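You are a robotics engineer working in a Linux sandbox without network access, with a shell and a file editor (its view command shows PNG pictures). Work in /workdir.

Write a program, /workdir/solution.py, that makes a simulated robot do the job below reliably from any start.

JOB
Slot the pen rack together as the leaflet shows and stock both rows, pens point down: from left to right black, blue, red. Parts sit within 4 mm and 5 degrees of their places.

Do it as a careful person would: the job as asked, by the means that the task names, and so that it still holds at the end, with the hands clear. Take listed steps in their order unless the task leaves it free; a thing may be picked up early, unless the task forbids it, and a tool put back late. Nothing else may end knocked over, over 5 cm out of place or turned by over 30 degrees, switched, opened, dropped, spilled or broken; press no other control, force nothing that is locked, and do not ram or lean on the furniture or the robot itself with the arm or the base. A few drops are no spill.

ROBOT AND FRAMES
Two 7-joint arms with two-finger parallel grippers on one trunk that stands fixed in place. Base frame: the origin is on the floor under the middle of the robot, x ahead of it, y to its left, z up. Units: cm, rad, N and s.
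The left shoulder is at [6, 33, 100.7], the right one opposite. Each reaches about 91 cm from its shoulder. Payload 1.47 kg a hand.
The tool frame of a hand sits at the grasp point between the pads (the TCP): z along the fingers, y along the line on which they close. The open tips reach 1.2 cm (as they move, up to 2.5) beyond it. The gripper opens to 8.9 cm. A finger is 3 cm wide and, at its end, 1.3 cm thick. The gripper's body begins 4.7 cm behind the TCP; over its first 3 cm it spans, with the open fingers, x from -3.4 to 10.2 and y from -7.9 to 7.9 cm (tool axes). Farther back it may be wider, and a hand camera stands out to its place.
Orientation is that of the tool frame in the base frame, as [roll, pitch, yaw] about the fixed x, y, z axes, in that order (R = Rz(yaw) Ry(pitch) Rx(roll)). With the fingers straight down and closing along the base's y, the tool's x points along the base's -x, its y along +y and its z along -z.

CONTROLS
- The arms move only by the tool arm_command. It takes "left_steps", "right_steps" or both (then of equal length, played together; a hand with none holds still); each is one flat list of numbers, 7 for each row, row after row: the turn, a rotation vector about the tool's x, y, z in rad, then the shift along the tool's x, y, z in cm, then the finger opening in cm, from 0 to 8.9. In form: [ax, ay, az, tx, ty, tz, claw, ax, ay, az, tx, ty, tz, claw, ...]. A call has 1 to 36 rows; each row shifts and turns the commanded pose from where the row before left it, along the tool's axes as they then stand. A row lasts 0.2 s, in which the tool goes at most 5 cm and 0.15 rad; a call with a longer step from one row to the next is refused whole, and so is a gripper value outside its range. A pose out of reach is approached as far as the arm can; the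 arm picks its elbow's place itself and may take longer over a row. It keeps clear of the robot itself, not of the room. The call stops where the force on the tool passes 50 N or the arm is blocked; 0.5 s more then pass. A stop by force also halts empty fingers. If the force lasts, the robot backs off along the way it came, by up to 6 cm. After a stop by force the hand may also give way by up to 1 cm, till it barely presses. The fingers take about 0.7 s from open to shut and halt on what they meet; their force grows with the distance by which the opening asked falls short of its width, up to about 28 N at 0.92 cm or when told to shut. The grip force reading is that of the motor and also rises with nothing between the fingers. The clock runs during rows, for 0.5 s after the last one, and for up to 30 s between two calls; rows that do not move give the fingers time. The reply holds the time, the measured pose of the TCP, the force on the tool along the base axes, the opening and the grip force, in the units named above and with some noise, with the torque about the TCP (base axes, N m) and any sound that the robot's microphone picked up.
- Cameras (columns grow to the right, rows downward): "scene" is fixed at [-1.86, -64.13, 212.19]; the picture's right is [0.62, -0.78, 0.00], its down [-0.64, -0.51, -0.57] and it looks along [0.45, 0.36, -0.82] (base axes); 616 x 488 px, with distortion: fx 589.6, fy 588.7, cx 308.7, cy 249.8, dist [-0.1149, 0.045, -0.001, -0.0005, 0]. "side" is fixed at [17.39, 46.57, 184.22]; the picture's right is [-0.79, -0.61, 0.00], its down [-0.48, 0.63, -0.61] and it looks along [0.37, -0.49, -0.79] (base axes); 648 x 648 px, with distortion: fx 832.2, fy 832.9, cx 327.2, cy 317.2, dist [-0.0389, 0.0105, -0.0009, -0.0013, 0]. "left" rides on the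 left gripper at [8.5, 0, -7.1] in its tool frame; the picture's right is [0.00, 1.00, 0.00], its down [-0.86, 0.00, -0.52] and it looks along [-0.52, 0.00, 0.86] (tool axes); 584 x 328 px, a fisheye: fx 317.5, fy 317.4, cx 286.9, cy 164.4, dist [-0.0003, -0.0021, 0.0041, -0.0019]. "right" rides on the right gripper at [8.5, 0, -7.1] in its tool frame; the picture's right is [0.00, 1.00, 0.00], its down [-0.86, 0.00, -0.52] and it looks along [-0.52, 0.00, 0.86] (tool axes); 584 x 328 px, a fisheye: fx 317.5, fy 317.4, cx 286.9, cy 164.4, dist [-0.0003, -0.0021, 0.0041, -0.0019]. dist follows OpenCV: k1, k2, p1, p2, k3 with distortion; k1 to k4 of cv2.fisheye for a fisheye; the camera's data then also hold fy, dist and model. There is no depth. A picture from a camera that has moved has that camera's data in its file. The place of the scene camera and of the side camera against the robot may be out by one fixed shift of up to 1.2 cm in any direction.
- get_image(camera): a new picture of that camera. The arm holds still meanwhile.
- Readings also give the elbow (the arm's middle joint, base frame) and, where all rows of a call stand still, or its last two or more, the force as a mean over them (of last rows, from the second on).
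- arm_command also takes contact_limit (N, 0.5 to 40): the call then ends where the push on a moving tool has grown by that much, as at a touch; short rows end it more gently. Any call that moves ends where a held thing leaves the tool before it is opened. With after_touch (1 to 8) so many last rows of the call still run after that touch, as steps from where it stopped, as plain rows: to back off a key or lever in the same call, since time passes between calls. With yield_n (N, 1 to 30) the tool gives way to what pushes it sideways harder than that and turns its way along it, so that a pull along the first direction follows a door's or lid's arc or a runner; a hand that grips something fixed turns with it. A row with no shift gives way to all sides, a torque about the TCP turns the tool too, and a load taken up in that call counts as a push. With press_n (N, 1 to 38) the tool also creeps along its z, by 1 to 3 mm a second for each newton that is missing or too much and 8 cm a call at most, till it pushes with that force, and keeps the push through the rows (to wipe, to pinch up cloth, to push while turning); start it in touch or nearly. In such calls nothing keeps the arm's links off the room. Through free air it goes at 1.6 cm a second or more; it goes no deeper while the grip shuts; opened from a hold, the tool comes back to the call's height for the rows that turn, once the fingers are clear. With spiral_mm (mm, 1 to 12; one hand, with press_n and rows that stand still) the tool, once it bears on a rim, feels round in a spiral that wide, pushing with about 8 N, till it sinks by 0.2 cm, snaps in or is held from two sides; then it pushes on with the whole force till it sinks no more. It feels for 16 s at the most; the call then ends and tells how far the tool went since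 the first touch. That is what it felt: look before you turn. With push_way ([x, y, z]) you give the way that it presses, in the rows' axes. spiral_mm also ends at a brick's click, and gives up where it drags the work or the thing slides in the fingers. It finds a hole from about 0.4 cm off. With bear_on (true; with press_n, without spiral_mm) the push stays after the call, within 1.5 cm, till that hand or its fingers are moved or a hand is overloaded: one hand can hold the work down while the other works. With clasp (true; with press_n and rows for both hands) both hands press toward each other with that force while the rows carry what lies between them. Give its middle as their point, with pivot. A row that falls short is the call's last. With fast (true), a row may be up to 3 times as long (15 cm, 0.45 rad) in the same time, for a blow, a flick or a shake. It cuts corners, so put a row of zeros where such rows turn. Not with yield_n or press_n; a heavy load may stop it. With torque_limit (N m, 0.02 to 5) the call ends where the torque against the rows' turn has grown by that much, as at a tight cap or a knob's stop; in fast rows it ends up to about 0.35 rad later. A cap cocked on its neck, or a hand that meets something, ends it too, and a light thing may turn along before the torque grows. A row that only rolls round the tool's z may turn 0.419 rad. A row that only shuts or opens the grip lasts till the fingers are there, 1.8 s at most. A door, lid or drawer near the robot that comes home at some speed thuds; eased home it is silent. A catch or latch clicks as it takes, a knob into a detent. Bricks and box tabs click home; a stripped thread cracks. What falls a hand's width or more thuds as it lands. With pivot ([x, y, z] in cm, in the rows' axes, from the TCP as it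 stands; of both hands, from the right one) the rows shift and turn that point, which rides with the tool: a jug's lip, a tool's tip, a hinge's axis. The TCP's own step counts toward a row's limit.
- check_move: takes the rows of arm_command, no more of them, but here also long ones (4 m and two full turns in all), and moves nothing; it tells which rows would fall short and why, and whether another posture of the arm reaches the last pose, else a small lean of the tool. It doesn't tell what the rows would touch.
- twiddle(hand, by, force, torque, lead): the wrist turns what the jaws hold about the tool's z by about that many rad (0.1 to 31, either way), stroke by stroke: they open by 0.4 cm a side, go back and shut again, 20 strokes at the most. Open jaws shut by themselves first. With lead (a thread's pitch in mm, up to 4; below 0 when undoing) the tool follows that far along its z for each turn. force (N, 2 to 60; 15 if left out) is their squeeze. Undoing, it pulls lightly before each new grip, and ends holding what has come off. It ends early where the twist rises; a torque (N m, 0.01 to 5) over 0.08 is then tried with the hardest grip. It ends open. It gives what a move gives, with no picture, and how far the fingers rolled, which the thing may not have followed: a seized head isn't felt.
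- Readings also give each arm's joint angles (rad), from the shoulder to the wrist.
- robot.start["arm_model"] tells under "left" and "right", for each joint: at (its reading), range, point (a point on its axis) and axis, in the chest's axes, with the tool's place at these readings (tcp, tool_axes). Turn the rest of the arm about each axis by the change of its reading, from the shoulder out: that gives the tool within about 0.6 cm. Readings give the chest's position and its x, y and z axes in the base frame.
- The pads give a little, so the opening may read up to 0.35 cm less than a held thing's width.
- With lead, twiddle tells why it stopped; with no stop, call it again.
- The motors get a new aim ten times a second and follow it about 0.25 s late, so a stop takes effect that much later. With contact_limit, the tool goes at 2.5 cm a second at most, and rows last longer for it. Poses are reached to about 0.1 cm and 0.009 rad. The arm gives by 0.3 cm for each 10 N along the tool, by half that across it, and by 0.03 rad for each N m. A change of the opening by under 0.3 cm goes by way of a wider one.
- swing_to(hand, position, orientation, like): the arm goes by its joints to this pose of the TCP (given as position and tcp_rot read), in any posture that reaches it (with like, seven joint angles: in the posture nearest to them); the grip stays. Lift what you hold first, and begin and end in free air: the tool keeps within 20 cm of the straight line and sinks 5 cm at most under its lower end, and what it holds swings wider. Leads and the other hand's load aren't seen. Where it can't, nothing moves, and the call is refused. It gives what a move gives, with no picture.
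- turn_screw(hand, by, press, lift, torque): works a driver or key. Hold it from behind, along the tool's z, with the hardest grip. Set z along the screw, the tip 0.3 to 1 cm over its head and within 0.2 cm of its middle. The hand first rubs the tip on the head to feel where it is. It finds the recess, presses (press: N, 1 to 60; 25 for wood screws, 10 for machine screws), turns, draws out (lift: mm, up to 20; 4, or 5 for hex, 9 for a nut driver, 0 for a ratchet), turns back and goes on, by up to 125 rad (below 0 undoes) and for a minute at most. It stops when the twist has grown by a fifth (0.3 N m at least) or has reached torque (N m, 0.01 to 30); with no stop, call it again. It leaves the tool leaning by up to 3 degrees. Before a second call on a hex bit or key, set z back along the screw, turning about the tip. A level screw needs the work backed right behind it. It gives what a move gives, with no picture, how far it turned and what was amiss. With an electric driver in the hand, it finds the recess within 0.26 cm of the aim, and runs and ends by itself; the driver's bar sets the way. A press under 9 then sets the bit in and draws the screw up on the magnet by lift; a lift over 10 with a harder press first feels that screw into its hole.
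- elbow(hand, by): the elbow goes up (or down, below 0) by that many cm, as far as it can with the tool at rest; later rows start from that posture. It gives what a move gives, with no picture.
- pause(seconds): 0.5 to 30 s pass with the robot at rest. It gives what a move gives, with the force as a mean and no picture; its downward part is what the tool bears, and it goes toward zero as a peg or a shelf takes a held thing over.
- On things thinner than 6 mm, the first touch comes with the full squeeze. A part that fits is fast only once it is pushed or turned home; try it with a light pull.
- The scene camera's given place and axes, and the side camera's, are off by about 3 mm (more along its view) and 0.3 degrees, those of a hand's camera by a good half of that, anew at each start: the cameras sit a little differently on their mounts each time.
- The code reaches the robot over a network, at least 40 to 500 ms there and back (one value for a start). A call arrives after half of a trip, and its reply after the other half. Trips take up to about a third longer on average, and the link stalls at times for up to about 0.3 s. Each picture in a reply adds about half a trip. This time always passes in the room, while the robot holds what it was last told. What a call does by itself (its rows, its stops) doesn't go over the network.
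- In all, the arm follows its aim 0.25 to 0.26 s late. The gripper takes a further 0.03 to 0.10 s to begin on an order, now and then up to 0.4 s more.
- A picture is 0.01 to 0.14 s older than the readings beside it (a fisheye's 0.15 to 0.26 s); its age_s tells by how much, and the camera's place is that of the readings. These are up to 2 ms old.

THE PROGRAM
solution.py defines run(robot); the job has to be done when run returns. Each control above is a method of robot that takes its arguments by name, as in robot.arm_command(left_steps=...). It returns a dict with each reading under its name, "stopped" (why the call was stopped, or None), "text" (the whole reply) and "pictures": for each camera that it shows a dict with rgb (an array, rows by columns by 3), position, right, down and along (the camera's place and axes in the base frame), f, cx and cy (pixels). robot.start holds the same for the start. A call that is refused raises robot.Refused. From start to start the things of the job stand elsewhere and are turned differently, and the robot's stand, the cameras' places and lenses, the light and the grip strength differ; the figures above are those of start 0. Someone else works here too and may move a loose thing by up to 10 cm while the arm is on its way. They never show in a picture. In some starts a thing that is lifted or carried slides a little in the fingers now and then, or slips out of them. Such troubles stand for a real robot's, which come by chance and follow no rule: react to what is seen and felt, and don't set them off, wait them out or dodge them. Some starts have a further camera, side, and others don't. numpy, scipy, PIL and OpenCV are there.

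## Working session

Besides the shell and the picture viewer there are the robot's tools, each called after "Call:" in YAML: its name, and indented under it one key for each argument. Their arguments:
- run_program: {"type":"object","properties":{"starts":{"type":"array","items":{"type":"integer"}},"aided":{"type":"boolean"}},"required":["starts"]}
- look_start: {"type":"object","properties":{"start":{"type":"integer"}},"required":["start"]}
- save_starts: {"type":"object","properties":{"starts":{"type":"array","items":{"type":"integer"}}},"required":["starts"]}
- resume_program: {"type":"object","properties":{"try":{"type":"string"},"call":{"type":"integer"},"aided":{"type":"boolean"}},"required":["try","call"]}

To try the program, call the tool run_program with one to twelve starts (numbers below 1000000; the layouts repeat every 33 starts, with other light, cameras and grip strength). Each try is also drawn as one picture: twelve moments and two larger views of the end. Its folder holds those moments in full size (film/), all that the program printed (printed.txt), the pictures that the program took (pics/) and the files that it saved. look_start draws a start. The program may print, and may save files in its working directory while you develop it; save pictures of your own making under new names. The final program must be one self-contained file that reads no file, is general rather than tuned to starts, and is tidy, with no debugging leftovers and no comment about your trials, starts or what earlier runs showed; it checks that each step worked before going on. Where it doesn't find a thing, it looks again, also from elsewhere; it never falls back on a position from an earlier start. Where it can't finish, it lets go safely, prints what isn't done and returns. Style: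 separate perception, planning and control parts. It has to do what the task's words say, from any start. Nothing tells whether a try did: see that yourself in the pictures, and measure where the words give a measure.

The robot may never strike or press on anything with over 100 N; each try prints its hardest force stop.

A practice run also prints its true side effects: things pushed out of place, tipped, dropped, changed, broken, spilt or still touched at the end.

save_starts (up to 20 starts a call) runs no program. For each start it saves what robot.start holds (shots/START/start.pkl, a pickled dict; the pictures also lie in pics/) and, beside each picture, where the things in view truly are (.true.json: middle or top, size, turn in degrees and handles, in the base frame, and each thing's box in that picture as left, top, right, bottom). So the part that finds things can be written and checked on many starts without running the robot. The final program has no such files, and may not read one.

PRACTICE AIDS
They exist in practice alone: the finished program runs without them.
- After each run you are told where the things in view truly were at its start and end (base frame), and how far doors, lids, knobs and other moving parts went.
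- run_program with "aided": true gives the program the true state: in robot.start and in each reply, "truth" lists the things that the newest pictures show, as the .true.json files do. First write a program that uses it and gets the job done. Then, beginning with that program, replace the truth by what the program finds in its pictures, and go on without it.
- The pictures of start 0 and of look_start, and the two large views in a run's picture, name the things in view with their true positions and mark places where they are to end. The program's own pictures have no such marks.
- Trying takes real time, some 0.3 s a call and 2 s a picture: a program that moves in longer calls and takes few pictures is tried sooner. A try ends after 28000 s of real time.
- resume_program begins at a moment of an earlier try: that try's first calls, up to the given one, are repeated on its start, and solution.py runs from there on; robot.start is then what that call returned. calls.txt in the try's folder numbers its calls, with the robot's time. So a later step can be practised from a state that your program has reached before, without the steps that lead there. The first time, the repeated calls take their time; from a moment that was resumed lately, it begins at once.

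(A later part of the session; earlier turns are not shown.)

```bash
cd /workdir; cat src/38_scene.py src/40_body.py
```

```text
# ======================================================================
# Perception: what stands where
# ======================================================================

NAMES = {BASE: "base", HOLDER: "panel holder", PEN_BLOCK: "pen block", LEAFLET: "leaflet",
         SIDE: "side panel", PLATE: "hole plate", HEADER: "header", PEN: "pen"}


def furniture(x=64.0, y=-6.0):
    """The table under a work place, and the room to either side in front of it, where shop furniture may stand."""
    return Boxes.spanning((x - 20, x + 70, y - 90, y + 110, TABLE_Z - 10, TABLE_Z - 0.5),
                          (-10, x - 13, y + 52, y + 120, 0, 101), (-10, x - 20, y - 120, y - 75, 0, 101))


class Thing:
    """A part or a stand: its pose, the stand that carries it and its place there, its seat, and the grasp that holds it.

    A part that is astray may lie or lean in any attitude.
    """

    def __init__(self, shape, frame, carrier=None, place=None, colour=None, astray=False):
        self.shape, self.frame, self.carrier, self.place, self.colour, self.astray = shape, frame, carrier, place, colour, astray
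        self.name, self.seat, self.grasp = NAMES[shape], None, None

    @property
    def kind(self):
        return self.shape, self.colour

    @property
    def boxes(self):
        return self.shape.boxes.placed(self.frame)

    @property
    def middle(self):
        return apply(self.frame, self.shape.middle)

    @property
    def on_table(self):
        """Whether the thing stands or lies level by itself."""
        return self.carrier is None and self.grasp is None and not self.astray

    @property
    def expected(self):
        """The pose that the thing should have by what holds it."""
        if self.on_table:
            return upright(self.frame, self.frame[2, 3] if self.shape is PLATE else TABLE_Z)
        return self.frame if self.carrier is None else self.carrier.frame @ self.place

    @property
    def doubt(self):
        """How far the thing may be from where it is expected, and in which axes."""
        if self.grasp is not None:
            return IN_HAND[self.shape] if self.grasp.regular else LOOSELY_HELD, self.frame @ self.grasp.tool @ self.grasp.pinch
        if self.astray:
            return ASTRAY, self.frame @ shift(*self.shape.middle)
        return UNMOVED if self.carrier is None else (STORED if self.seat is None else SEATED)[self.shape], self.expected

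    def lodge(self, stand, place, seat=None):
        self.carrier, self.place, self.seat, self.astray = stand, place, seat, False
        self.frame = aligned(self.shape, self.frame, self.expected)

    def dislodge(self):
        self.carrier, self.place, self.seat, self.astray = None, None, None, True


class Scene:
    """Everything on the table as last seen, and the parts that have gone from where they were."""

    def __init__(self):
        self.things, self.gone, self.stands, self.furniture = [], [], {}, furniture()
        self.views = []                      # the latest pictures of the whole work place
        self.inland = None                   # plan map of the distance from the table's edge

    @property
    def base(self):
        return self.stands[BASE]

    def add(self, *arguments):
        self.things.append(Thing(*arguments))
        return self.things[-1]

    def strike_off(self, parts):
        self.things, self.gone = [thing for thing in self.things if thing not in parts], self.gone + parts

    def boxes(self, *without):
        return Boxes.joined(thing.boxes for thing in self.things if thing not in without)

    def obstacles(self, *without):
        """What an arm must keep clear of. A pen that leans in the rack gives way as far as upright."""
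        return Boxes.joined([self.furniture] + [thing.shape.boxes.placed(thing.expected if thing.seat and thing.shape is PEN else thing.frame)
                                                for thing in self.things if thing not in without])

    def leaning(self):
        """The pens in the rack as they really lean."""
        return Boxes.joined(part.boxes for part in self.carried_by(self.base) if part.shape is PEN)

    def risk_at(self, points):
        """How bad it would be to drop a thing from these points."""
        return 4 + np.maximum(points[:, 2] - TABLE_Z, 0) + 2 * np.maximum(12 - look_up(self.inland, points), 0)

    def loose(self, shape=None, colour=None):
        """The parts of a kind, or of all kinds, that are not in the rack."""
        return [thing for thing in self.things if thing.seat is None and (thing.kind == (shape, colour) if shape else thing.shape in SPINS)]

    def missing(self, shape, colour=None):
        """How many parts of a kind are not accounted for."""
        return sum(seat.kind == (shape, colour) for seat in SEATS) - sum(thing.kind == (shape, colour) for thing in self.things)

    def carried_by(self, stand):
        return [thing for thing in self.things if thing.carrier is stand]

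    def group(self, stand):
        return Group([(thing.shape, inverse(stand.frame) @ thing.frame) for thing in [stand] + self.carried_by(stand)])

    def home(self, seat):
        return self.base.frame @ seat.frame

    def part_in(self, seat):
        return next((thing for thing in self.things if thing.seat is seat), None)

    def open_seats(self):
        """The empty seats of the first step that is not done."""
        empty = ([seat for seat in step if self.part_in(seat) is None] for step in STEPS)
        return next((seats for seats in empty if seats), [])

    def bears(self, part):
        """Whether another part in the rack rests on this one."""
        return any(part.seat in other.seat.guides for other in self.carried_by(self.base))

    def mouths(self, seat):
        """Where the openings for a part's ends now are."""
        points = apply(moved(seat.frame, seat.entry * Z), seat.ends)
        return np.array([apply(self.part_in(guide).frame @ inverse(guide.frame) if guide else self.base.frame, point)
                         for guide, point in zip(seat.guides, points)])

    def vacancies(self, shape, colour):
        """Free places for a kind of part, each as a stand, the place in it, and the seat if it is one."""
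        places = [(self.base, seat.frame, seat) for seat in SEATS if seat.kind == (shape, colour)]
        places += [(self.stands[PEN_BLOCK], hole, None) for hole in BLOCK_HOLES if shape is PEN]
        places += [(self.stands[HOLDER], slot @ spin(Z, yaw), None) for slot in HOLDER_SLOTS for yaw in SLOT_TURNS.get(shape, ())]
        return [(stand, place, seat) for stand, place, seat in places
                if all(gap_between(place, part.place)[0] > 1.0 for part in self.carried_by(stand))]

    def bare_places(self):
        """Poses at which a plate could lie on the bare table."""
        bare, grid = plan_maps(self.views, "table", TABLE_Z, self.boxes())[1] > 0.3, plan_grid(TABLE_Z + SHEET / 2)
        points = np.array(list(itertools.product(np.arange(-4, 4.1, 1.0), np.arange(-11, 11.1, 1.0), [0])))
        places = np.array([shift(*at) @ spin(Z, yaw) for at in grid[::5, ::5].reshape(-1, 3) for yaw in range(-80, 81, 20)])
        cells = cells_of(points @ places[:, :3, :3].transpose(0, 2, 1) + places[:, None, :3, 3])[..., :2]
        inside = ((cells >= 0) & (cells < bare.shape)).all((1, 2))
        places = places[inside][bare[cells[inside, :, 0], cells[inside, :, 1]].all(1)]
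        return places[self.boxes().gaps(places, PLATE.boxes.halves[0]) > 2.0]

    # -------------------------------------------------- finding things

    def survey(self, views):
        """Bring the stands up to date from pictures from above; if no part is held, strike off the loose ones that don't show."""
        held = any(thing.grasp for thing in self.things)
        self.strike_off([thing for thing in self.things if thing.astray and not held])
        for shape, room in ((BASE, Boxes()), (HOLDER, HOLDER_ROOM), (PEN_BLOCK, BLOCK_ROOM)):
            if shape not in self.stands:
                self.find_stand(shape, room, views)
            elif self.measure(self.stands[shape], views) is False:
                self.follow_stand(self.stands[shape], views)
        if not held:
            self.strike_off([part for part in self.loose() if self.measure(part, views) is False])
            self.map_table(views)

    def find_stand(self, shape, room, views):
        fit = find_stand(shape, shape, room, views, self.boxes())
        if fit is not None and not self.stands:           # the first find also shows how the cameras sit
            fit = Fit(shape, *fit_mounts([shape], [fit.frame], views, STANDING, [Boxes()]), views, STANDING, reaches=(2,))
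        note('stand', NAMES[shape], fit and (rpy(fit.frame), fit.hits, fit.count, round(fit.support, 2)))
        if fit is None or fit.support < SEEN:
            raise Trouble(f"the {NAMES[shape]} is not to be seen")
        if not self.stands:
            self.furniture = furniture(*fit.frame[:2, 3])
        self.stands[shape] = self.add(shape, fit.frame)

    def follow_stand(self, stand, views):
        """Find a stand that seems to have been moved. It may only be covered, so it stays if it shows nowhere else."""
        fit = find_stand(stand.shape, self.group(stand), Boxes(), views, self.boxes(stand, *self.carried_by(stand)))
        note('follow', stand.name, fit and (rpy(fit.frame), fit.hits, fit.count, round(fit.support, 2)))
        if fit is not None and fit.support > SEEN:
            self.relocate(stand, fit.frame)

    def map_table(self, views):
        """Find the leaflet, and the table top in front of it."""
        leaflet = next((thing for thing in self.things if thing.shape is LEAFLET), None)
        frame = find_leaflet(views, self.boxes(leaflet))
        if frame is None and leaflet is None:
            raise Trouble("the leaflet is not to be seen")
        leaflet = leaflet or self.add(LEAFLET, frame)
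        leaflet.frame = leaflet.frame if frame is None else frame
        covered = Boxes.spanning((-0.5, 60, -23, 23, -1, 1)).placed(leaflet.frame).holds(plan_grid(TABLE_Z).reshape(-1, 3))
        table = table_map(views, self.boxes())
        self.views, self.inland = views, CELL * distance_transform_edt(table) * ~covered.reshape(table.shape)

    def find_plates(self, views):
        for fit in find_plates(views, self.boxes()) if self.missing(PLATE) else ():
            note('plate', rpy(fit.frame), fit.hits, fit.count, round(fit.support, 2))
            if fit.support > CLEARLY_SEEN and self.missing(PLATE):
                self.add(PLATE, fit.frame)

    def take_stock(self, stand, views):
        """Find anew what stands in the panel holder or in the pen block."""
        self.things = [thing for thing in self.things if thing.carrier is not stand]
        (self.find_panels if stand.shape is HOLDER else self.find_pens)(stand, views)

    def find_panels(self, holder, views):
        for shape, place, fit in sorted(find_panels(holder.frame, views, self.boxes()), key=lambda entry: -entry[2].evidence):
            note('slot', NAMES[shape], rpy(fit.frame), fit.hits, fit.count, round(fit.support, 2))
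            if fit.support > SEEN and self.missing(shape):
                facing = spin(Z, 180 * (shape is HEADER and print_faces_front(fit.frame, views, self.boxes()) < 0))
                self.add(shape, fit.frame @ facing, holder, place @ facing)

    def find_pens(self, block, views):
        pens = [self.add(PEN, block.frame @ hole, block, hole) for hole in BLOCK_HOLES]
        for pen in pens:
            fit = search_fit(PEN, pen.frame, views, STORED[PEN], self.boxes(pen), enough=0.5)
            pen.frame, pen.colour = fit.frame, pen_colour(fit.frame, views, self.boxes(pen))
            note('pen', pen.colour, rpy(fit.frame), fit.hits, fit.count, round(fit.support, 2))
            if pen.colour is None and fit.support < SEEN:
                self.things.remove(pen)

    def seek(self, shape, colour, views, suspects):
        """The likeliest pose of a missing part, as a stray that is not entered yet, and its support."""
        hints = [stand.frame @ place for stand, place, _ in self.vacancies(shape, colour)] + [part.frame for part in suspects]
        fit = find_stray(shape, colour, views, self.things, self.inland > 0, hints)
        note('seek', NAMES[shape], colour, len(views), fit and (rpy(fit.frame), fit.hits, fit.count, round(fit.support, 2)))
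        return (None, 0.0) if fit is None else (Thing(shape, fit.frame, colour=colour, astray=True), fit.support)

    def enter(self, part, views):
        """Add a part that has been found; it is astray unless it sits in a stand or is a plate that lies level."""
        part.frame = facing_up(part, views, self.boxes())
        for stand, place, seat in self.vacancies(*part.kind):
            if sits(part.shape, part.frame, stand.frame @ place, 5 if seat else 10):
                part.lodge(stand, place, seat)
        for level in (upright(part.frame, TABLE_Z + height + SHEET / 2) for height in (0.0, REST_HEIGHT) if part.shape is PLATE):
            if (gap_between(part.frame, level) < (0.15, 1.2)).all():
                part.frame, part.astray = level, False
        self.things.append(part)
        note('FOUND', part.name, part.colour, rpy(part.frame), 'astray', part.astray, part.carrier and part.carrier.name, part.seat and part.seat.name)

    # -------------------------------------------------- measuring known things

    def relocate(self, thing, frame):
        """Give a thing a new pose; what it carries goes along."""
        change = frame @ inverse(thing.frame)
        for other in [thing] + self.carried_by(thing):
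            other.frame = squared(change @ other.frame)

    def measure(self, thing, views, slack=0.0):
        """Bring the pose of a thing up to date; returns whether it shows there, or None if the views cannot tell."""
        fit = self.fit_standing(thing, views) if thing.on_table else self.fit_part(thing, views, slack)
        note('measure', thing.name, rpy(fit.frame), 'd', tw(inverse(thing.frame) @ fit.frame), fit.hits, fit.count, round(fit.support, 2))
        if fit.support >= (CLEARLY_SEEN if thing.on_table and thing.shape is PLATE else SEEN):
            self.relocate(thing, fit.frame)
            return True
        telling = fit.count > (20 if thing.shape is PEN else 50) and (thing.seat is None or fit.support < HARDLY_SEEN)
        return False if telling else None

    def calibrate(self, views):
        """Find how the cameras sit on their mounts, from the white things on the table."""
        things, errors = [self.base] + self.loose(PLATE), {view.camera: view.camera.error for view in views}
        frames = fit_mounts([thing.shape for thing in things], [thing.expected for thing in things], views, STANDING,
                            [self.boxes(thing) for thing in things])
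        support = Fit(BASE, frames[0], views, UNMOVED, self.boxes(self.base), reaches=(2,)).support
        note('calib', rpy(frames[0]), round(support, 2), *[tw(camera.error) for camera in errors])
        if support < CLEARLY_SEEN:
            for camera, error in errors.items():
                camera.error = error
            raise Trouble("the base is not where it was")
        for thing, frame in zip(things, frames):
            self.relocate(thing, frame)

    def confirm(self, thing, views, needed=True):
        """Measure a thing; if it is not there, that is trouble."""
        if self.measure(thing, views) not in (True, needed or None):
            raise Trouble(f"the {thing.name} is not where it was")

    def confirm_loose(self, part, views):
        """Make sure of a part that is to be taken, and of the stand that it is in."""
        if part.carrier is not None:
            self.confirm(part.carrier, views, needed=False)
        self.confirm(part, views)
        colour = part.colour and pen_colour(part.frame, views, self.boxes(part))
        if colour not in (part.colour, None):
            part.colour = colour
            raise Trouble(f"the pen is {colour} after all")

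    def measure_rack(self, views):
        """The base, and then the parts in it whose lean may have changed; returns False if the base does not show."""
        if self.measure(self.base, views) is False:
            return False
        for part in filter(None, map(self.part_in, STEPS[1] + STEPS[0])):
            self.measure(part, views)
        return True

    def is_home(self, part, views):
        """Whether a part sits in its seat, for all that the views tell."""
        home = self.measure(part, views, UNSEATED) is not False and sits(part.shape, part.frame, self.home(part.seat))
        note('HOME', part.seat.name, home, *misfit(part.shape, part.frame, self.home(part.seat)))
        return home

    def fit_standing(self, thing, views):
        """A thing on the table is first sought together with what it carries."""
        group, others = self.group(thing), self.boxes(thing, *self.carried_by(thing))
        whole = Fit(group, thing.expected, views, UNMOVED, others)
        if whole.support < (0.8 if thing.shape is PLATE else 0.6):
            wider = search_fit(group, thing.expected, views, STANDING, others)
            whole = wider if wider.evidence > whole.evidence + 12 + 0.04 * whole.count else whole
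        if len(group.members) > 1:
            carried = Group(group.members[1:]).boxes.placed(whole.frame)
            alone = Fit(thing.shape, upright(whole.frame), views, UNMOVED / 2, Boxes.joined([others, carried]), reaches=(3, 2))
            whole.frame = alone.frame if alone.support > 0.6 and alone.count > 60 else whole.frame
        return whole

    def fit_part(self, part, views, slack):
        """A part in a hand, in a stand or astray; side panels under a plate lean as far as the plate is off to one side."""
        guess, (spread, axes), plates = part.expected, part.doubt, [self.part_in(seat) for seat in STEPS[1] if self.part_in(seat)]
        if part.shape is SIDE and part.seat and plates:
            _, aside, height = (inverse(self.base.frame) @ plates[-1].frame)[:3, 3]
            guess, spread = guess @ spin(X, math.degrees(-aside / (height - GROOVE_FLOOR))), spread * LINKED
        first = np.clip(as_twist(inverse(axes) @ part.frame @ inverse(guess) @ axes), -2 * spread, 2 * spread)
        others, enough = self.boxes(part), 0.55 if part.shape is PEN else 0.75
        fit = search_fit(part.shape, guess, views, spread + slack, others, axes, enough, first)
        return fit if part.grasp is None or fit.support > enough else fit_slid(fit, part.shape, guess, views, spread, others, axes)


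# ======================================================================
# Planning: the robot's own body
# ======================================================================

UPPER_ARM, FOREARM, FOREARM_KINK = 29.77, 35.12, math.radians(12.75)
WRIST_BACK, WRIST_ASIDE = 24.7, 7.6          # from the TCP back along the tool, then aside to the wrist
CAMERA = pose(Rotation.from_matrix([[0, -0.8563, -0.5165], [1, 0, 0], [0, -0.5165, 0.8563]]).as_matrix(), (8.5, 0, -7.1))
WIDE_OPEN, FINGER = 8.9, 1.21                # widest opening, thickness of a fingertip


def fingertip(gap):
    """How far the tips reach beyond the TCP at an opening."""
    return float(np.interp(gap, [0, 2, 4.5, 6.5, WIDE_OPEN], [2.44, 2.5, 2.34, 1.98, 1.24]))


def finger_boxes(gap):
    """Both fingers: tip, shank and knuckle."""
    tip, face = fingertip(gap), gap / 2
    knuckle = np.interp(gap, [0.5, 2.4, 6.0, WIDE_OPEN], [-1.1, -1.4, -2.2, -3.4])
    steps = ((FINGER, tip - 1.0, tip), (1.6, knuckle, tip - 1.0), (min(4.1, 8.0 - face), -11.0, knuckle))
    return Boxes.spanning(*[(-1.5, 1.5, side * face, side * (face + thickness), back, front)
                            for thickness, back, front in steps for side in (1, -1)])


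PALM = Boxes.spanning((-3.7, 3.7, -5.2, 5.2, -15, -4.7),         # housing
                      (3.7, 11.1, -1.4, 1.4, -16, -6.3),         # camera on its stalk
                      (-6.6, -3.7, -2.0, 2.0, -14.5, -7.7),      # motor
                      (-4.4, 4.4, -4.4, 4.4, -30, -15))          # last link


class Posture:
    """How an arm stands for each of a stack of tool poses, with its elbow turned toward a direction."""

    def __init__(self, shoulder, poses, toward=Z):
        axis = poses[:, :3, 2]
        corner = poses[:, :3, 3] - WRIST_BACK * axis
        forearm = unit(corner - shoulder)
        for _ in range(7):
            aside = unit(forearm - dot(forearm, axis) * axis)
            wrist = corner - WRIST_ASIDE * aside
            span = np.linalg.norm(wrist - shoulder, axis=1, keepdims=True)
            out = (wrist - shoulder) / span
            up = unit(toward - dot(out, toward) * out)
            drop = np.arccos(np.clip((FOREARM ** 2 + span ** 2 - UPPER_ARM ** 2) / (2 * FOREARM * span), -1, 1))
            cosine, sine = np.cos(drop + FOREARM_KINK), np.sin(drop + FOREARM_KINK)
            forearm, above = cosine * out - sine * up, sine * out + cosine * up
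        bend = unit(axis - dot(axis, forearm) * forearm)
        elbow = wrist - FOREARM * (np.cos(drop) * out - np.sin(drop) * up)
        self.spare = UPPER_ARM + FOREARM - span[:, 0]
        self.twist = np.arctan2(dot(np.cross(-above, bend), forearm), dot(-above, bend))[:, 0]
        self.flex = np.arccos(np.clip(dot(forearm, axis), -1, 1))[:, 0]
        self.roll = np.arctan2(dot(aside, poses[:, :3, 1]), dot(aside, poses[:, :3, 0]))[:, 0]
        self.frames = np.stack([frames_from(aside, axis, (corner + wrist) / 2), frames_from(above, forearm, wrist - 16 * forearm),
                                frames_from(np.cross(out, up), unit(elbow - shoulder), (shoulder + 2 * elbow) / 3)], 1)
        self.halves = np.array([(8.0, 6.0, 4.8), (5.5, 6.0, 20.0), (6.5, 6.5, 15.0)])
        radius = dot(elbow - shoulder, up)       # the arm may swing its elbow outward of where it is expected
        self.swung = frames_from(up, out, elbow - 0.3 * radius * up + (0.7 * radius + 6) * np.sign(shoulder[1]) * np.cross(up, out))

    @property
    def ease(self):
        """Up to 0.6 for a posture that is neither stretched nor twisted."""
        return (0.2 * np.minimum(self.spare, 3) - 0.3 * np.maximum(1.3 - self.spare, 0) - 0.1 * abs(self.roll)
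                - np.maximum(0.7 - self.flex, 0))

    def feasible(self, spare=0.6):
        """Within reach, and with the wrist's joints well inside their ranges."""
        return ((self.spare > spare) & (self.spare < 40) & (self.flex > 0.3) & (self.flex < 2.6)
                & (abs(self.twist) < 2.0) & (abs(self.roll) < 2.75))


class Body:
    """One arm with its hand and whatever the hand carries, as boxes."""

    def __init__(self, shoulder, gap, load=None, margin=0.0):
        self.shoulder = shoulder
        self.hand = Boxes.joined([finger_boxes(gap).grown(margin), PALM.grown(0.3)] + ([] if load is None else [load]))

    def boxes(self, tool, elbow):
        posture = Posture(self.shoulder, tool[None], elbow - self.shoulder)
        return Boxes.joined([self.hand.placed(tool), Boxes(posture.frames[0], posture.halves)])

    def rooms(self, poses, obstacles):
        """The room around each of the body's boxes at each pose, and the postures."""
        posture = Posture(self.shoulder, poses)
        frames = np.concatenate([poses[:, None] @ self.hand.frames, posture.frames, posture.swung[:, None]], 1)
        return obstacles.gaps(frames, np.vstack([self.hand.halves, posture.halves + 0.7, (10, 7, 8)])), posture

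    def assess(self, poses, obstacles, spare=0.6):
        """The room around the body at each pose, -inf where the arm cannot go, and the postures."""
        poses = np.reshape(poses, (-1, 4, 4))
        posture, room = Posture(self.shoulder, poses), np.full(len(poses), -np.inf)
        fine = posture.feasible(spare)
        room[fine] = self.rooms(poses[fine], obstacles)[0].min(1)
        return room, posture
```

```bash
cd /workdir; cat src/45_plan.py src/46_grasp.py
```

```text
# ======================================================================
# Planning: routes and viewpoints
# ======================================================================

SLIDE = 1.8                                  # how far a carried thing may slide down in the fingers unnoticed


def landmarks(body, start, goal):
    """The ends of a way, and tool poses through which it might lead."""
    nodes = [start, goal]
    for end in (start, goal):
        inward = unit((body.shoulder - end[:3, 3]) * [1, 1, 0])
        for up, back in itertools.product((3, 7, 12, 18), (0, 4, 10)):
            nodes.append(moved(end, up * Z + back * inward))
        for way, far in itertools.product((-end[:3, 2], inward, np.sign(body.shoulder[1]) * Y), (5, 12)):
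            nodes.append(moved(end, far * way))
        for height, back, swivel in itertools.product((97, 106), (0, 8), (-110, -55, 0, 55, 110)):
            place = end[:3, 3] + back * inward
            lean = spin(np.cross(Z, inward), 15)
            nodes.append(shift(place[0], place[1], height) @ lean @ hand_pose((0, 0, 0), heading(-inward) + swivel))
    for share, height in itertools.product((0.3, 0.5, 0.7), (95, 100, 106)):
        for end in (start, goal, line(start, goal, 1e3, 90)[1]):
            nodes.append(moved(end, np.append((start * (1 - share) + goal * share)[:2, 3], height) - end[:3, 3]))
    return np.array(nodes)


class Router:
    """Finds the corner poses of a way from a start to a goal."""

    def __init__(self, body, start, goal, obstacles):
        self.body, self.ends, self.obstacles = body, np.array([start, goal]), obstacles
        self.end_rooms, posture = body.rooms(self.ends, obstacles)
        self.cramped = not posture.feasible(0.1)[0]

    def room_on(self, a, b):
        """The least room on a straight leg; near the ends of the way, each box may be as tight as it is there."""
        poses = line(a, b, 1.0, 4.0)
        rooms, posture = self.body.rooms(poses, self.obstacles)
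        away = np.linalg.norm(poses[:, :3, 3] - self.ends[:, None, :3, 3], axis=2)
        if not (posture.feasible(0.1) | (self.cramped & (away[0] < 3))).all():
            return -np.inf
        allowed = (self.end_rooms[:, None] - 0.1 + 0.2 * np.maximum(away - 3, 0)[..., None]).min(0)
        return rooms[rooms < allowed].min(initial=np.inf)

    def search(self, margins, area=None):
        """A short way with the first margin of room that can be had, and that margin. The area is a set of points to stay among."""
        nodes = landmarks(self.body, *self.ends)
        if area is not None:
            spots = np.vstack([area, self.ends[:, :3, 3]])[:, :2]
            nodes = nodes[((nodes[:, :2, 3] > spots.min(0) - 4.1) & (nodes[:, :2, 3] < spots.max(0) + 4.1)).all(1)]
        rooms, posture = self.body.assess(nodes, self.obstacles, 0.1)
        angles = angles_between(nodes, nodes)
        lengths = np.hypot(np.linalg.norm(nodes[:, None, :3, 3] - nodes[:, :3, 3], axis=2), 0.3 * angles) + 6
        direct = (angles < 150) & (abs(posture.roll - posture.roll[:, None]) < 2.6)      # not round the wrist's end stop
        room_on = functools.cache(lambda a, b: self.room_on(nodes[a], nodes[b]))
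        for margin in margins if rooms[1] > -0.7 else ():
            usable = (rooms >= min(margin, max(0.0, rooms[:2].min()))) | (np.arange(len(nodes)) < 2)
            costs = np.where(usable & usable[:, None] & direct, lengths, 0)
            for _ in range(1200):
                before, path = dijkstra(costs, indices=0, return_predecessors=True)[1], [1]
                while before[path[0]] >= 0:
                    path.insert(0, before[path[0]])
                if path[0] != 0:
                    break
                blocked = next((leg for leg in sorted(map(sorted, zip(path, path[1:]))) if room_on(*leg) < margin), None)
                if blocked is None:
                    return list(nodes[path[1:]]), margin
                costs[blocked, blocked[::-1]] = 0
        raise Blocked("there is no free way for the arm")

    def improve(self, corners, margin, risk):
        """Shift corners at random, keeping each change that leaves the way free and lowers the risk summed along it."""
        def price(*poses):
            legs = [(np.linspace(a[:3, 3], b[:3, 3], 5), gap_between(a, b)) for a, b in zip(poses, poses[1:])]
            return sum(risk(points).mean() * math.hypot(distance, 0.3 * angle) for points, (distance, angle) in legs)

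        path = [self.ends[0]] + corners
        for spread in np.linspace(4.0, 0.8, 240) if len(path) > 2 else ():
            index = RANDOM.integers(1, len(path) - 1)
            before, old, after = path[index - 1:index + 2]
            between = line(before, after, 1e3, 15)
            new = pose(RANDOM.choice([old, RANDOM.choice(between)])[:3, :3], old[:3, 3] + spread * RANDOM.normal(size=3))
            if price(before, new, after) < price(before, old, after) and self.room_on(before, new) >= margin <= self.room_on(new, after):
                path[index] = new
        return path[1:]


def view_information(view, thing, others, with_mount):
    """What a picture from a view tells about the thing's pose, and about the camera's mount."""
    outline = Outline(view, thing.shape, thing.frame, others, stride=3)
    world, _, slopes = outline.linearise(thing.frame)
    rows = np.hstack([twist_slopes(world, slopes, thing.doubt[1])] + [-twist_slopes(world, slopes, view.pose)] * with_mount)
    return 3 * rows.T @ (rows * outline.weight[:, None])


def plan_viewpoints(body, camera, tool, targets, views, obstacles, with_mount, lowest):
    """Tool poses, best first, from which a hand's camera adds most to what the views tell about the targets.

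    The targets map each thing to the boxes that may hide it.
    """
    centre, size = np.mean([thing.boxes.frames[:, :3, 3].mean(0) for thing in targets], 0), 6000
    outward = unit(RANDOM.normal(size=(size, 3)))
    outward[:, 2] = 0.25 + abs(outward[:, 2])
    eyes = centre + unit(outward) * (15 + np.minimum(RANDOM.exponential(10, (size, 1)), 35))
    along = unit(unit(centre - eyes) + 0.13 * RANDOM.normal(size=(size, 3)))
    tools = frames_from(unit(np.cross(along, RANDOM.normal(size=(size, 3)))), along, eyes) @ inverse(CAMERA)
    posture = Posture(body.shoulder, tools)
    easy = posture.feasible(2.0) & (abs(posture.roll) < 2.3) & (abs(posture.twist) < 1.5)
    tools = tools[easy & (tools[:, 2, 2] < -0.3) & (tools[:, 2, 3] > lowest)][:1200]
    tools = tools[body.assess(tools, obstacles)[0] > 2.0][:130]
    doubts = np.array([gap_between(tool, option) @ np.array([0.01, 0.004]) for option in tools])
    for thing, others in targets.items():
        known = np.diag(np.concatenate([thing.doubt[0]] + [MOUNT_SPREAD] * with_mount) ** -2.0)
        known = known + sum(view_information(view, thing, others, with_mount) for view in views)
        floor = np.diag(np.tile(np.repeat([0.012, 0.0008], 3), 1 + with_mount) ** 2)      # no picture does better
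        for index, option in enumerate(tools):
            gain = view_information(View(camera, option @ CAMERA, body.hand.placed(option)), thing, others, with_mount)
            doubts[index] += np.linalg.slogdet(np.linalg.inv(known + gain) + floor)[1] * (1 + (thing.grasp is not None))
    return tools[np.argsort(doubts)]


# ======================================================================
# Planning: grasps
# ======================================================================

PAD = np.array(list(itertools.product(np.arange(-1.4, 1.5, 0.2), [0], np.arange(-0.6, 2.3, 0.2))))      # points between the pads
BRUSH = 0.4                                  # how far the hand's boxes, which are on the large side, may overlap a thing
RISE = {SIDE: 3.5, HEADER: 3.0, PLATE: 2.5, PEN: 6.0}        # the stroke that frees a part from its stand


class Grasp:
    """A tool pose in a thing's axes, the opening on the way in, the width held, and how awkward it is.

    The pinch is the frame, in the tool's axes, about which the thing could swivel between the pads; its z runs down the thing.
    A regular grasp comes from the thing's top and can take it to its seat. A makeshift one comes
    from the direction given as its approach, and goes deeper than its pose where there is room.
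    """

    def __init__(self, tool, opening, width, cost, pinch=(0, 0, 1.2), approach=None, deeper=0.0):
        self.tool, self.opening, self.width, self.cost, self.deeper = tool, opening, width, cost, deeper
        self.regular, self.approach = approach is None, Z if approach is None else approach
        self.pinch = shift(*pinch) @ spin(Y, heading(-tool[2, 2::-2]))

    def stroke(self, length):
        """Tool poses from the grasp back along its approach."""
        return np.array([moved(self.tool, far * self.approach) for far in np.linspace(0, length, 2 + int(length / 2.5))])

    def clears(self, shape):
        """Whether the open hand keeps off the thing itself."""
        hand = Boxes.joined([finger_boxes(self.opening), PALM.grown(0.35)]).placed(moved(self.tool, -self.deeper * self.approach))
        return shape.boxes.gaps(hand.frames, hand.halves).min() > 0.1


def panel_grasps(shape, spots, azimuths, tilts, opening):
    """Pinches of an upright panel from above; broad, deep ones over its middle are best."""
    grasps = []
    for spot, azimuth, tilt in itertools.product(spots, azimuths, tilts):
        tool = hand_pose(spot, azimuth, tilt)
        touching = PAD[shape.boxes.holds(apply(tool, PAD))]
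        if len(touching) > 40:
            pinch, higher = touching.mean(0), shape.boxes.holds(apply(tool, PAD) + SLIDE * Z)
            breadth, lever = np.linalg.norm(touching - pinch, axis=1).mean(), np.linalg.norm((apply(tool, pinch) - shape.middle)[:2])
            grasps.append(Grasp(tool, opening, SHEET, abs(tilt) / 80 + lever / 7 + 0.5 * (1 - len(touching) / len(PAD))
                                + max(0, 1.1 - breadth) + 0.6 * max(0, 0.6 - higher.mean()), pinch))
    return [grasp for grasp in grasps if grasp.clears(shape)]


def plate_grasps():
    """Pinches of a level plate with the lower corners of the fingertips, from hole to hole or from a hole to an end."""
    near, far, end = COLUMN_Y[0] - HOLE / 2, COLUMN_Y[0] + HOLE / 2, PLATE_LENGTH / 2
    spans = [(-near, near, 0.0), (HOLE / 2, near, 0.3), (far, end, 0.6), (HOLE / 2, end, 0.5)]
    grasps = []
    for (low, high, cost), side, azimuth, tilt in itertools.product(spans, (1, -1), (0, 180), np.arange(17.5, 58, 2.5)):
        width, sine, cosine = high - low, math.sin(math.radians(tilt)), math.cos(math.radians(tilt))
        chord = min(HOLE - 0.16, 0.45 / (sine * cosine))             # of the corner, where it enters the hole
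        corner = (shift(0, side * (low + high) / 2, SHEET / 2 - chord * sine * cosine) @ spin(Z, azimuth)
                  @ shift(chord * (sine * sine - 0.5), 0, 0) @ hand_pose((0, 0, 0), 0, tilt))
        tip = fingertip(width)
        grasps.append(Grasp(corner @ shift(1.5, 0, -tip), width + HOLE - FINGER, width, cost + abs(tilt - 32) / 50, (-1.3, 0, tip - 0.2)))
    return grasps


def rim_grasps(shape, plane):
    """Shallow pinches of a flat part from all round its rim; the y axis of the plane stands on its faces."""
    grasps, depths = [], np.arange(-14, 0, 0.2)
    for angle, aside in itertools.product(range(0, 360, 15), np.arange(-9, 9.1, 1.5)):
        lane = shift(*shape.middle) @ plane @ spin(Y, angle) @ shift(aside)
        touching = shape.boxes.holds(apply(lane, (PAD + depths[:, None, None] * Z).reshape(-1, 3))).reshape(len(depths), -1)
        for first in np.flatnonzero(touching.sum(1) > 55)[:1]:
            tool, pinch = lane @ shift(0, 0, depths[first]), PAD[touching[first]].mean(0)
            cost = 0.2 + np.linalg.norm(apply(tool, pinch) - shape.middle) / 25
            grasps += [Grasp(tool @ spin(Z, roll), 1.7, SHEET, cost, apply(spin(Z, roll), pinch), -lane[:3, 2], 1.2) for roll in (0, 180)]
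    return grasps


def edge_grasps(spots, bite):
    """Pinches across a lying thing with the very fingertips.

    Each spot is a frame on the face that lies up, with the jaws closing along its y, and the width and the cost there.
    """
    grasps = []
    for (spot, width, cost), azimuth, tilt, play in itertools.product(spots, (0, 180), (0, 15, -15, 30, -30, 45, -45, 55), (1.4, 0.7)):
        corner = np.array([-1.5 * np.sign(tilt), 0, fingertip(width)])
        tool = spot @ hand_pose((0, 0, -bite), azimuth, tilt) @ shift(*-corner)
        grasps.append(Grasp(tool, width + play, width, cost + abs(tilt) / 90 + (1.4 - play) / 3, corner - 0.2 * Z, spot[:3, 2], 0.9))
    return grasps


GRASPS = {
    SIDE: panel_grasps(SIDE, [(x, 0, z) for x in (0.4, 1.2, 2.2, 3.2, 4.2) for z in (8.3, 8.8, 9.3, 10.3, 11.0, 11.6, 12.4)],
                       (0, 180), range(-35, 36, 5), 2.4),
    HEADER: panel_grasps(HEADER, [(0, y, z) for y in np.arange(-4.5, 4.6, 1.5) for z in (9.4, 10.3, 11.3, 12.4)],
                         (90, -90), range(-45, 46, 5), 6.0),
    PLATE: plate_grasps(),
    PEN: [Grasp(hand_pose((0, 0, z), 0, tilt) @ shift(0, 0, -1.3), 2.1, 1.1, abs(tilt - 10) / 100 + (z - 9.4) / 4)
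          for z in (9.4, 10.3, 11.2, 12.2) for tilt in range(-40, 51, 5)],
}


@functools.cache
def makeshift_grasps(shape):
    """Grasps for a part that lies or leans where it fell."""
    if shape is PEN:
        spots = [(shift(0.5, 0, z) @ spin(Y, 90), 1.1, abs(z - 5) / 8) for z in (2.8, 4.0, 5.2, 6.5, 8.0, 9.5, 11.0, 12.3)]
        grasps = edge_grasps(spots, 0.7)
    elif shape is PLATE:
        spots = [(shift(0, y, SHEET / 2) @ spin(Z, 90), PLATE_WIDTH, 0.3 - abs(y) / 25) for y in np.arange(-7.2, 7.3, 1.8)]
        grasps = edge_grasps(spots, 0.3) + rim_grasps(shape, spin(X, 90))
    elif shape is SIDE:
        low, post = SHOULDER_Z[0], SIDE_LENGTH / 2 - RISER_X
        spans = [(ROW_X[0], (low + TAB_HEIGHT) / 2, 0, low + TAB_HEIGHT, 0.0), (-6.45, low / 2, 0, low, 0.3),
                 (RISER_X + post / 2, 11.6, 90, post, 0.4)]
        spots = [(shift(x, 0, z) @ spin(X, face) @ shift(0, 0, SHEET / 2) @ spin(Z, azimuth), width, cost)
                 for x, z, azimuth, width, cost in spans for face in (90, -90)]
        grasps = edge_grasps(spots, 0.3) + rim_grasps(shape, np.eye(4))
    else:
        grasps = rim_grasps(shape, spin(Z, 90))
    return [grasp for grasp in grasps if grasp.clears(shape)]


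def ways_to_take(part):
    """Turns of a part as it is gripped, each with its cost: a plate looks the same on both faces and a pen all round,
    though a fallen one is best pinched level, and the closing fingers stand the header up in its slot or lean it over."""
    if part.shape is HEADER and part.carrier is not None:
        straight = pose(part.frame[:3, :3].T @ upright(part.frame)[:3, :3])
        return [(straight @ spin(Y, lean), abs(lean) / 8) for lean in (0, -2, -4, 2, 4)]
    if part.shape is PLATE:
        return [(spin(Y, angle), 0.0) for angle in (0, 180)]
    turns = [spin(Z, angle) for angle in SPINS[part.shape]]
    return [(turn, 6 * abs((part.frame @ turn)[2, 1]) * (part.astray and part.shape is PEN)) for turn in turns]


def with_spins(shape, frames):
    return np.array([frame @ spin(Z, angle) for frame in frames for angle in SPINS[shape]])


def rate_strokes(hand, grasps, frames, length, obstacles, lift=None):
    """How well each grasp suits each of the frames, all along its approach and after a lift: grasps by frames.

    As a last resort the hand may brush against things, but the fingertips must stay above the table.
    """
    ratings = np.zeros((len(grasps), len(frames)))
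    for opening in {grasp.opening for grasp in grasps}:
        chosen = [index for index, grasp in enumerate(grasps) if grasp.opening == opening]
        tools = np.array([frames[:, None] @ grasps[index].stroke(length) for index in chosen])
        if lift is not None:
            tools = np.concatenate([tools, shift(*lift / 2) @ tools[:, :, :1], shift(*lift) @ tools[:, :, :1]], 2)
        room, posture = Body(hand.shoulder, opening).assess(tools, obstacles)
        upward = tools.reshape(-1, 4, 4)[:, 2]
        tips = upward @ (0, 0, fingertip(opening), 1) - abs(upward) @ (1.5, opening / 2 + FINGER, 0, 0)
        merit = np.minimum(room, 1.2) + posture.ease + np.where(room < 0.05, 4 * room - 2.5, 0)
        ratings[chosen] = np.where((room > -BRUSH) & (tips > TABLE_Z - 0.2), merit, -np.inf).reshape(tools.shape[:3]).min(2)
        for failure in hand.failures:
            ratings[chosen] -= np.maximum(1 - np.linalg.norm((tools[:, :, 0] - failure) * [2, 2, 2, 0.4], axis=(2, 3)) / 2, 0)
    return ratings


def way_out(part, obstacles):
    """The shift by which a fallen part comes free most easily."""
    ways = np.vstack([Z, part.frame[:3, :3].T, -part.frame[:3, :3].T, unit(RANDOM.normal(size=(60, 3)) + Z)])
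    ways, boxes = ways[ways[:, 2] > 0], part.boxes
    frames = np.array([[shift(*far * way) @ boxes.frames for far in (0.5, 1, 2, 3, 4.5)] for way in ways])
    return 4.5 * ways[(np.minimum(obstacles.gaps(frames, boxes.halves).min(2), 0.3).mean(1) + 0.3 * ways[:, 2]).argmax()]


class Transfer:
    """A hand that is to take a part, its grasp, the index of the way to take it, how good all that is, and the lift if it is not plain."""

    def __init__(self, hand, part, grasp, way, rating, lift=None):
        self.hand, self.part, self.grasp, self.way, self.rating, self.lift = hand, part, grasp, way, rating, lift

    @property
    def frame(self):
        """The part's pose as it is gripped, by where it is now known to be."""
        return self.part.frame @ ways_to_take(self.part)[self.way][0]

    @property
    def tool(self):
        return self.frame @ self.grasp.tool

    @property
    def approach(self):
        return self.frame[:3, :3] @ self.grasp.approach


def plan_transfer(hand, part, goals, drop, obstacles):
    """How a hand best takes a part with a regular grasp to one of some goals, which lie at the foot of upright strokes."""
    grasps, (turns, costs), goals = GRASPS[part.shape], zip(*ways_to_take(part)), with_spins(part.shape, goals)
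    taking = (rate_strokes(hand, grasps, part.frame @ turns, RISE[part.shape], obstacles) - costs) / 2 - [[grasp.cost] for grasp in grasps]
    chosen = np.argsort(-taking.max(1))[:max(1, min(np.isfinite(taking).any(1).sum(), 5000 // len(goals)))]
    placing = rate_strokes(hand, [grasps[index] for index in chosen], goals, drop, obstacles) / 2
    ratings = (taking[chosen, :, None] + placing[:, None] - angles_between(part.frame @ turns, goals) / 600).max(2)
    best, way = np.unravel_index(ratings.argmax(), ratings.shape)
    return Transfer(hand, part, grasps[chosen[best]], way, ratings.max())


def plan_rescue(hand, part, obstacles):
    """How a hand best gets hold of a fallen part in any way at all, for the other hand to take it over."""
    grasps, (turns, costs) = makeshift_grasps(part.shape) + GRASPS[part.shape], zip(*ways_to_take(part))
    lift = way_out(part, obstacles) if part.astray else RISE[part.shape] * part.frame[:3, 2]
    ratings = (rate_strokes(hand, grasps, part.frame @ turns, RISE[part.shape], obstacles, lift=lift) - costs) / 2 - [[grasp.cost] for grasp in grasps]
    best, way = np.unravel_index(ratings.argmax(), ratings.shape)
    return Transfer(hand, part, grasps[best], way, ratings.max() - 0.7, lift)


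def best_goal(hand, goals, costs, drop, obstacles):
    """Of some poses for the part that a hand holds, the one that it reaches best, or None."""
    part, goals = hand.load, with_spins(hand.load.shape, goals)
    held = Grasp(inverse(hand.load_in_tool), part.grasp.opening, part.grasp.width, 0.0)
    ratings = (rate_strokes(hand, [held], goals, drop, obstacles)[0] - np.repeat(costs, len(SPINS[part.shape]))
               - angles_between(part.frame[None], goals)[0] / 300)
    return goals[ratings.argmax()] if ratings.max() > -np.inf else None


def second_grasps(giver, goals, drop, obstacles):
    """Transfers, best first, by which the other hand could take a part out of the giver's hand as far as both hands go."""
    part, taker, rise = giver.load, giver.other, RISE[giver.load.shape]
    turns, regular, makeshift = np.array([turn for turn, _ in ways_to_take(part)]), GRASPS[part.shape], makeshift_grasps(part.shape)
    fingers = Body(giver.shoulder, part.grasp.opening).hand.placed(inverse(giver.load_in_tool))
    holding = Boxes.joined(fingers.placed(shift(*far * part.grasp.approach)) for far in (0, rise / 2, rise))
    placing = rate_strokes(taker, regular, with_spins(part.shape, goals[:12]), drop, obstacles).max(1) / 2
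    transfers = []
    for grasp, use in zip(regular + makeshift, np.concatenate([np.maximum(placing, -1.2), np.full(len(makeshift), -1.0)])):
        hand = Body(taker.shoulder, grasp.opening).hand
        rooms = holding.gaps((turns[:, None] @ grasp.stroke(rise))[:, :, None] @ hand.frames, hand.halves).min((1, 2))
        transfers += [Transfer(taker, part, grasp, way, use - grasp.cost + min(room, 2.5) / 3) for way, room in enumerate(rooms) if room > 0.8]
    return sorted(transfers, key=lambda transfer: -transfer.rating)


def plan_handover(giver, goals, drop, obstacles, risk):
    """The pose at which a hand best holds its part out, and the transfer by which the other one takes it there."""
    part, taker, rise, size = giver.load, giver.other, RISE[giver.load.shape], 6000
    rotations = Rotation.from_quat(RANDOM.normal(size=(size, 4))).as_matrix()
    centres = RANDOM.uniform((54, -22, 82), (80, 26, 104), (size, 3))
    frames = frames_from(rotations[..., 0], rotations[..., 2], centres) @ shift(*-part.shape.middle)
    tools = frames[:, None] @ Grasp(inverse(giver.load_in_tool), 0, 0, 0, approach=part.grasp.approach).stroke(rise)
    room, posture = giver.body().assess(tools, obstacles, 1.5)
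    merits = np.where(room > 2.5, posture.ease - 0.1 * abs(posture.twist), -np.inf).reshape(tools.shape[:2]).min(1)
    merits -= risk(centres) / 20 + angles_between(giver.aim[None], tools[:, 0])[0] / 300
    frames, tools, merits = (values[np.isfinite(merits)] for values in (frames, tools, merits))
    options = []
    for transfer in second_grasps(giver, goals, drop, obstacles)[:300:5] if len(frames) else ():
        strokes = (frames @ ways_to_take(part)[transfer.way][0])[:, None] @ transfer.grasp.stroke(rise)
        room, posture = Body(taker.shoulder, transfer.grasp.opening).assess(strokes, obstacles, 1.5)
        totals = merits + np.where(room > 2.0, posture.ease - 0.1 * abs(posture.twist), -np.inf).reshape(strokes.shape[:2]).min(1)
        options += [(transfer.rating + totals[index] / 2, tools[index, 0], strokes[index], transfer) for index in np.argsort(-totals)[:8]]
    for merit, tool, stroke, transfer in sorted(options, key=lambda option: -option[0]):
        arm = Body(giver.shoulder, giver.gap).boxes(tool, giver.shoulder + Z)
        if merit > -np.inf and Body(taker.shoulder, transfer.grasp.opening).assess(stroke, arm)[0].min() > 0.8:
            return tool, transfer
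    raise Blocked(f"the hands cannot pass the {part.name} between them")


def plan_rest(hand, places, obstacles):
    """The tool pose at which a hand's load lies as low as it can on one of some places of the table."""
    load, rotations = hand.load.shape, Rotation.from_quat(RANDOM.normal(size=(3000, 4))).as_matrix()
    frames = np.array([pose(rotation) @ shift(*-load.middle) for rotation in rotations])
    heights = np.array([-load.boxes.placed(frame).lowest for frame in frames])
    frames[:, :3, 3] += RANDOM.choice(places, len(frames))[:, :3, 3] * [1, 1, 0] + np.outer(TABLE_Z + heights, Z)
    tools = frames @ inverse(hand.load_in_tool)
    return tools[np.where(hand.body().assess(tools, obstacles)[0] > 0.03, heights, np.inf).argmin()]


def line_up(home, ends, targets, lead):
    """The pose nearest to home that points a part's ends at the targets, with the leading end right on its own."""
    swing = np.cross(unit(home[:3, :3] @ (ends[0] - ends[-1])), unit(targets[0] - targets[-1]))
    frame = pose(turn(swing)) @ home
    return moved(frame, targets[lead] - apply(frame, ends[lead]))
```

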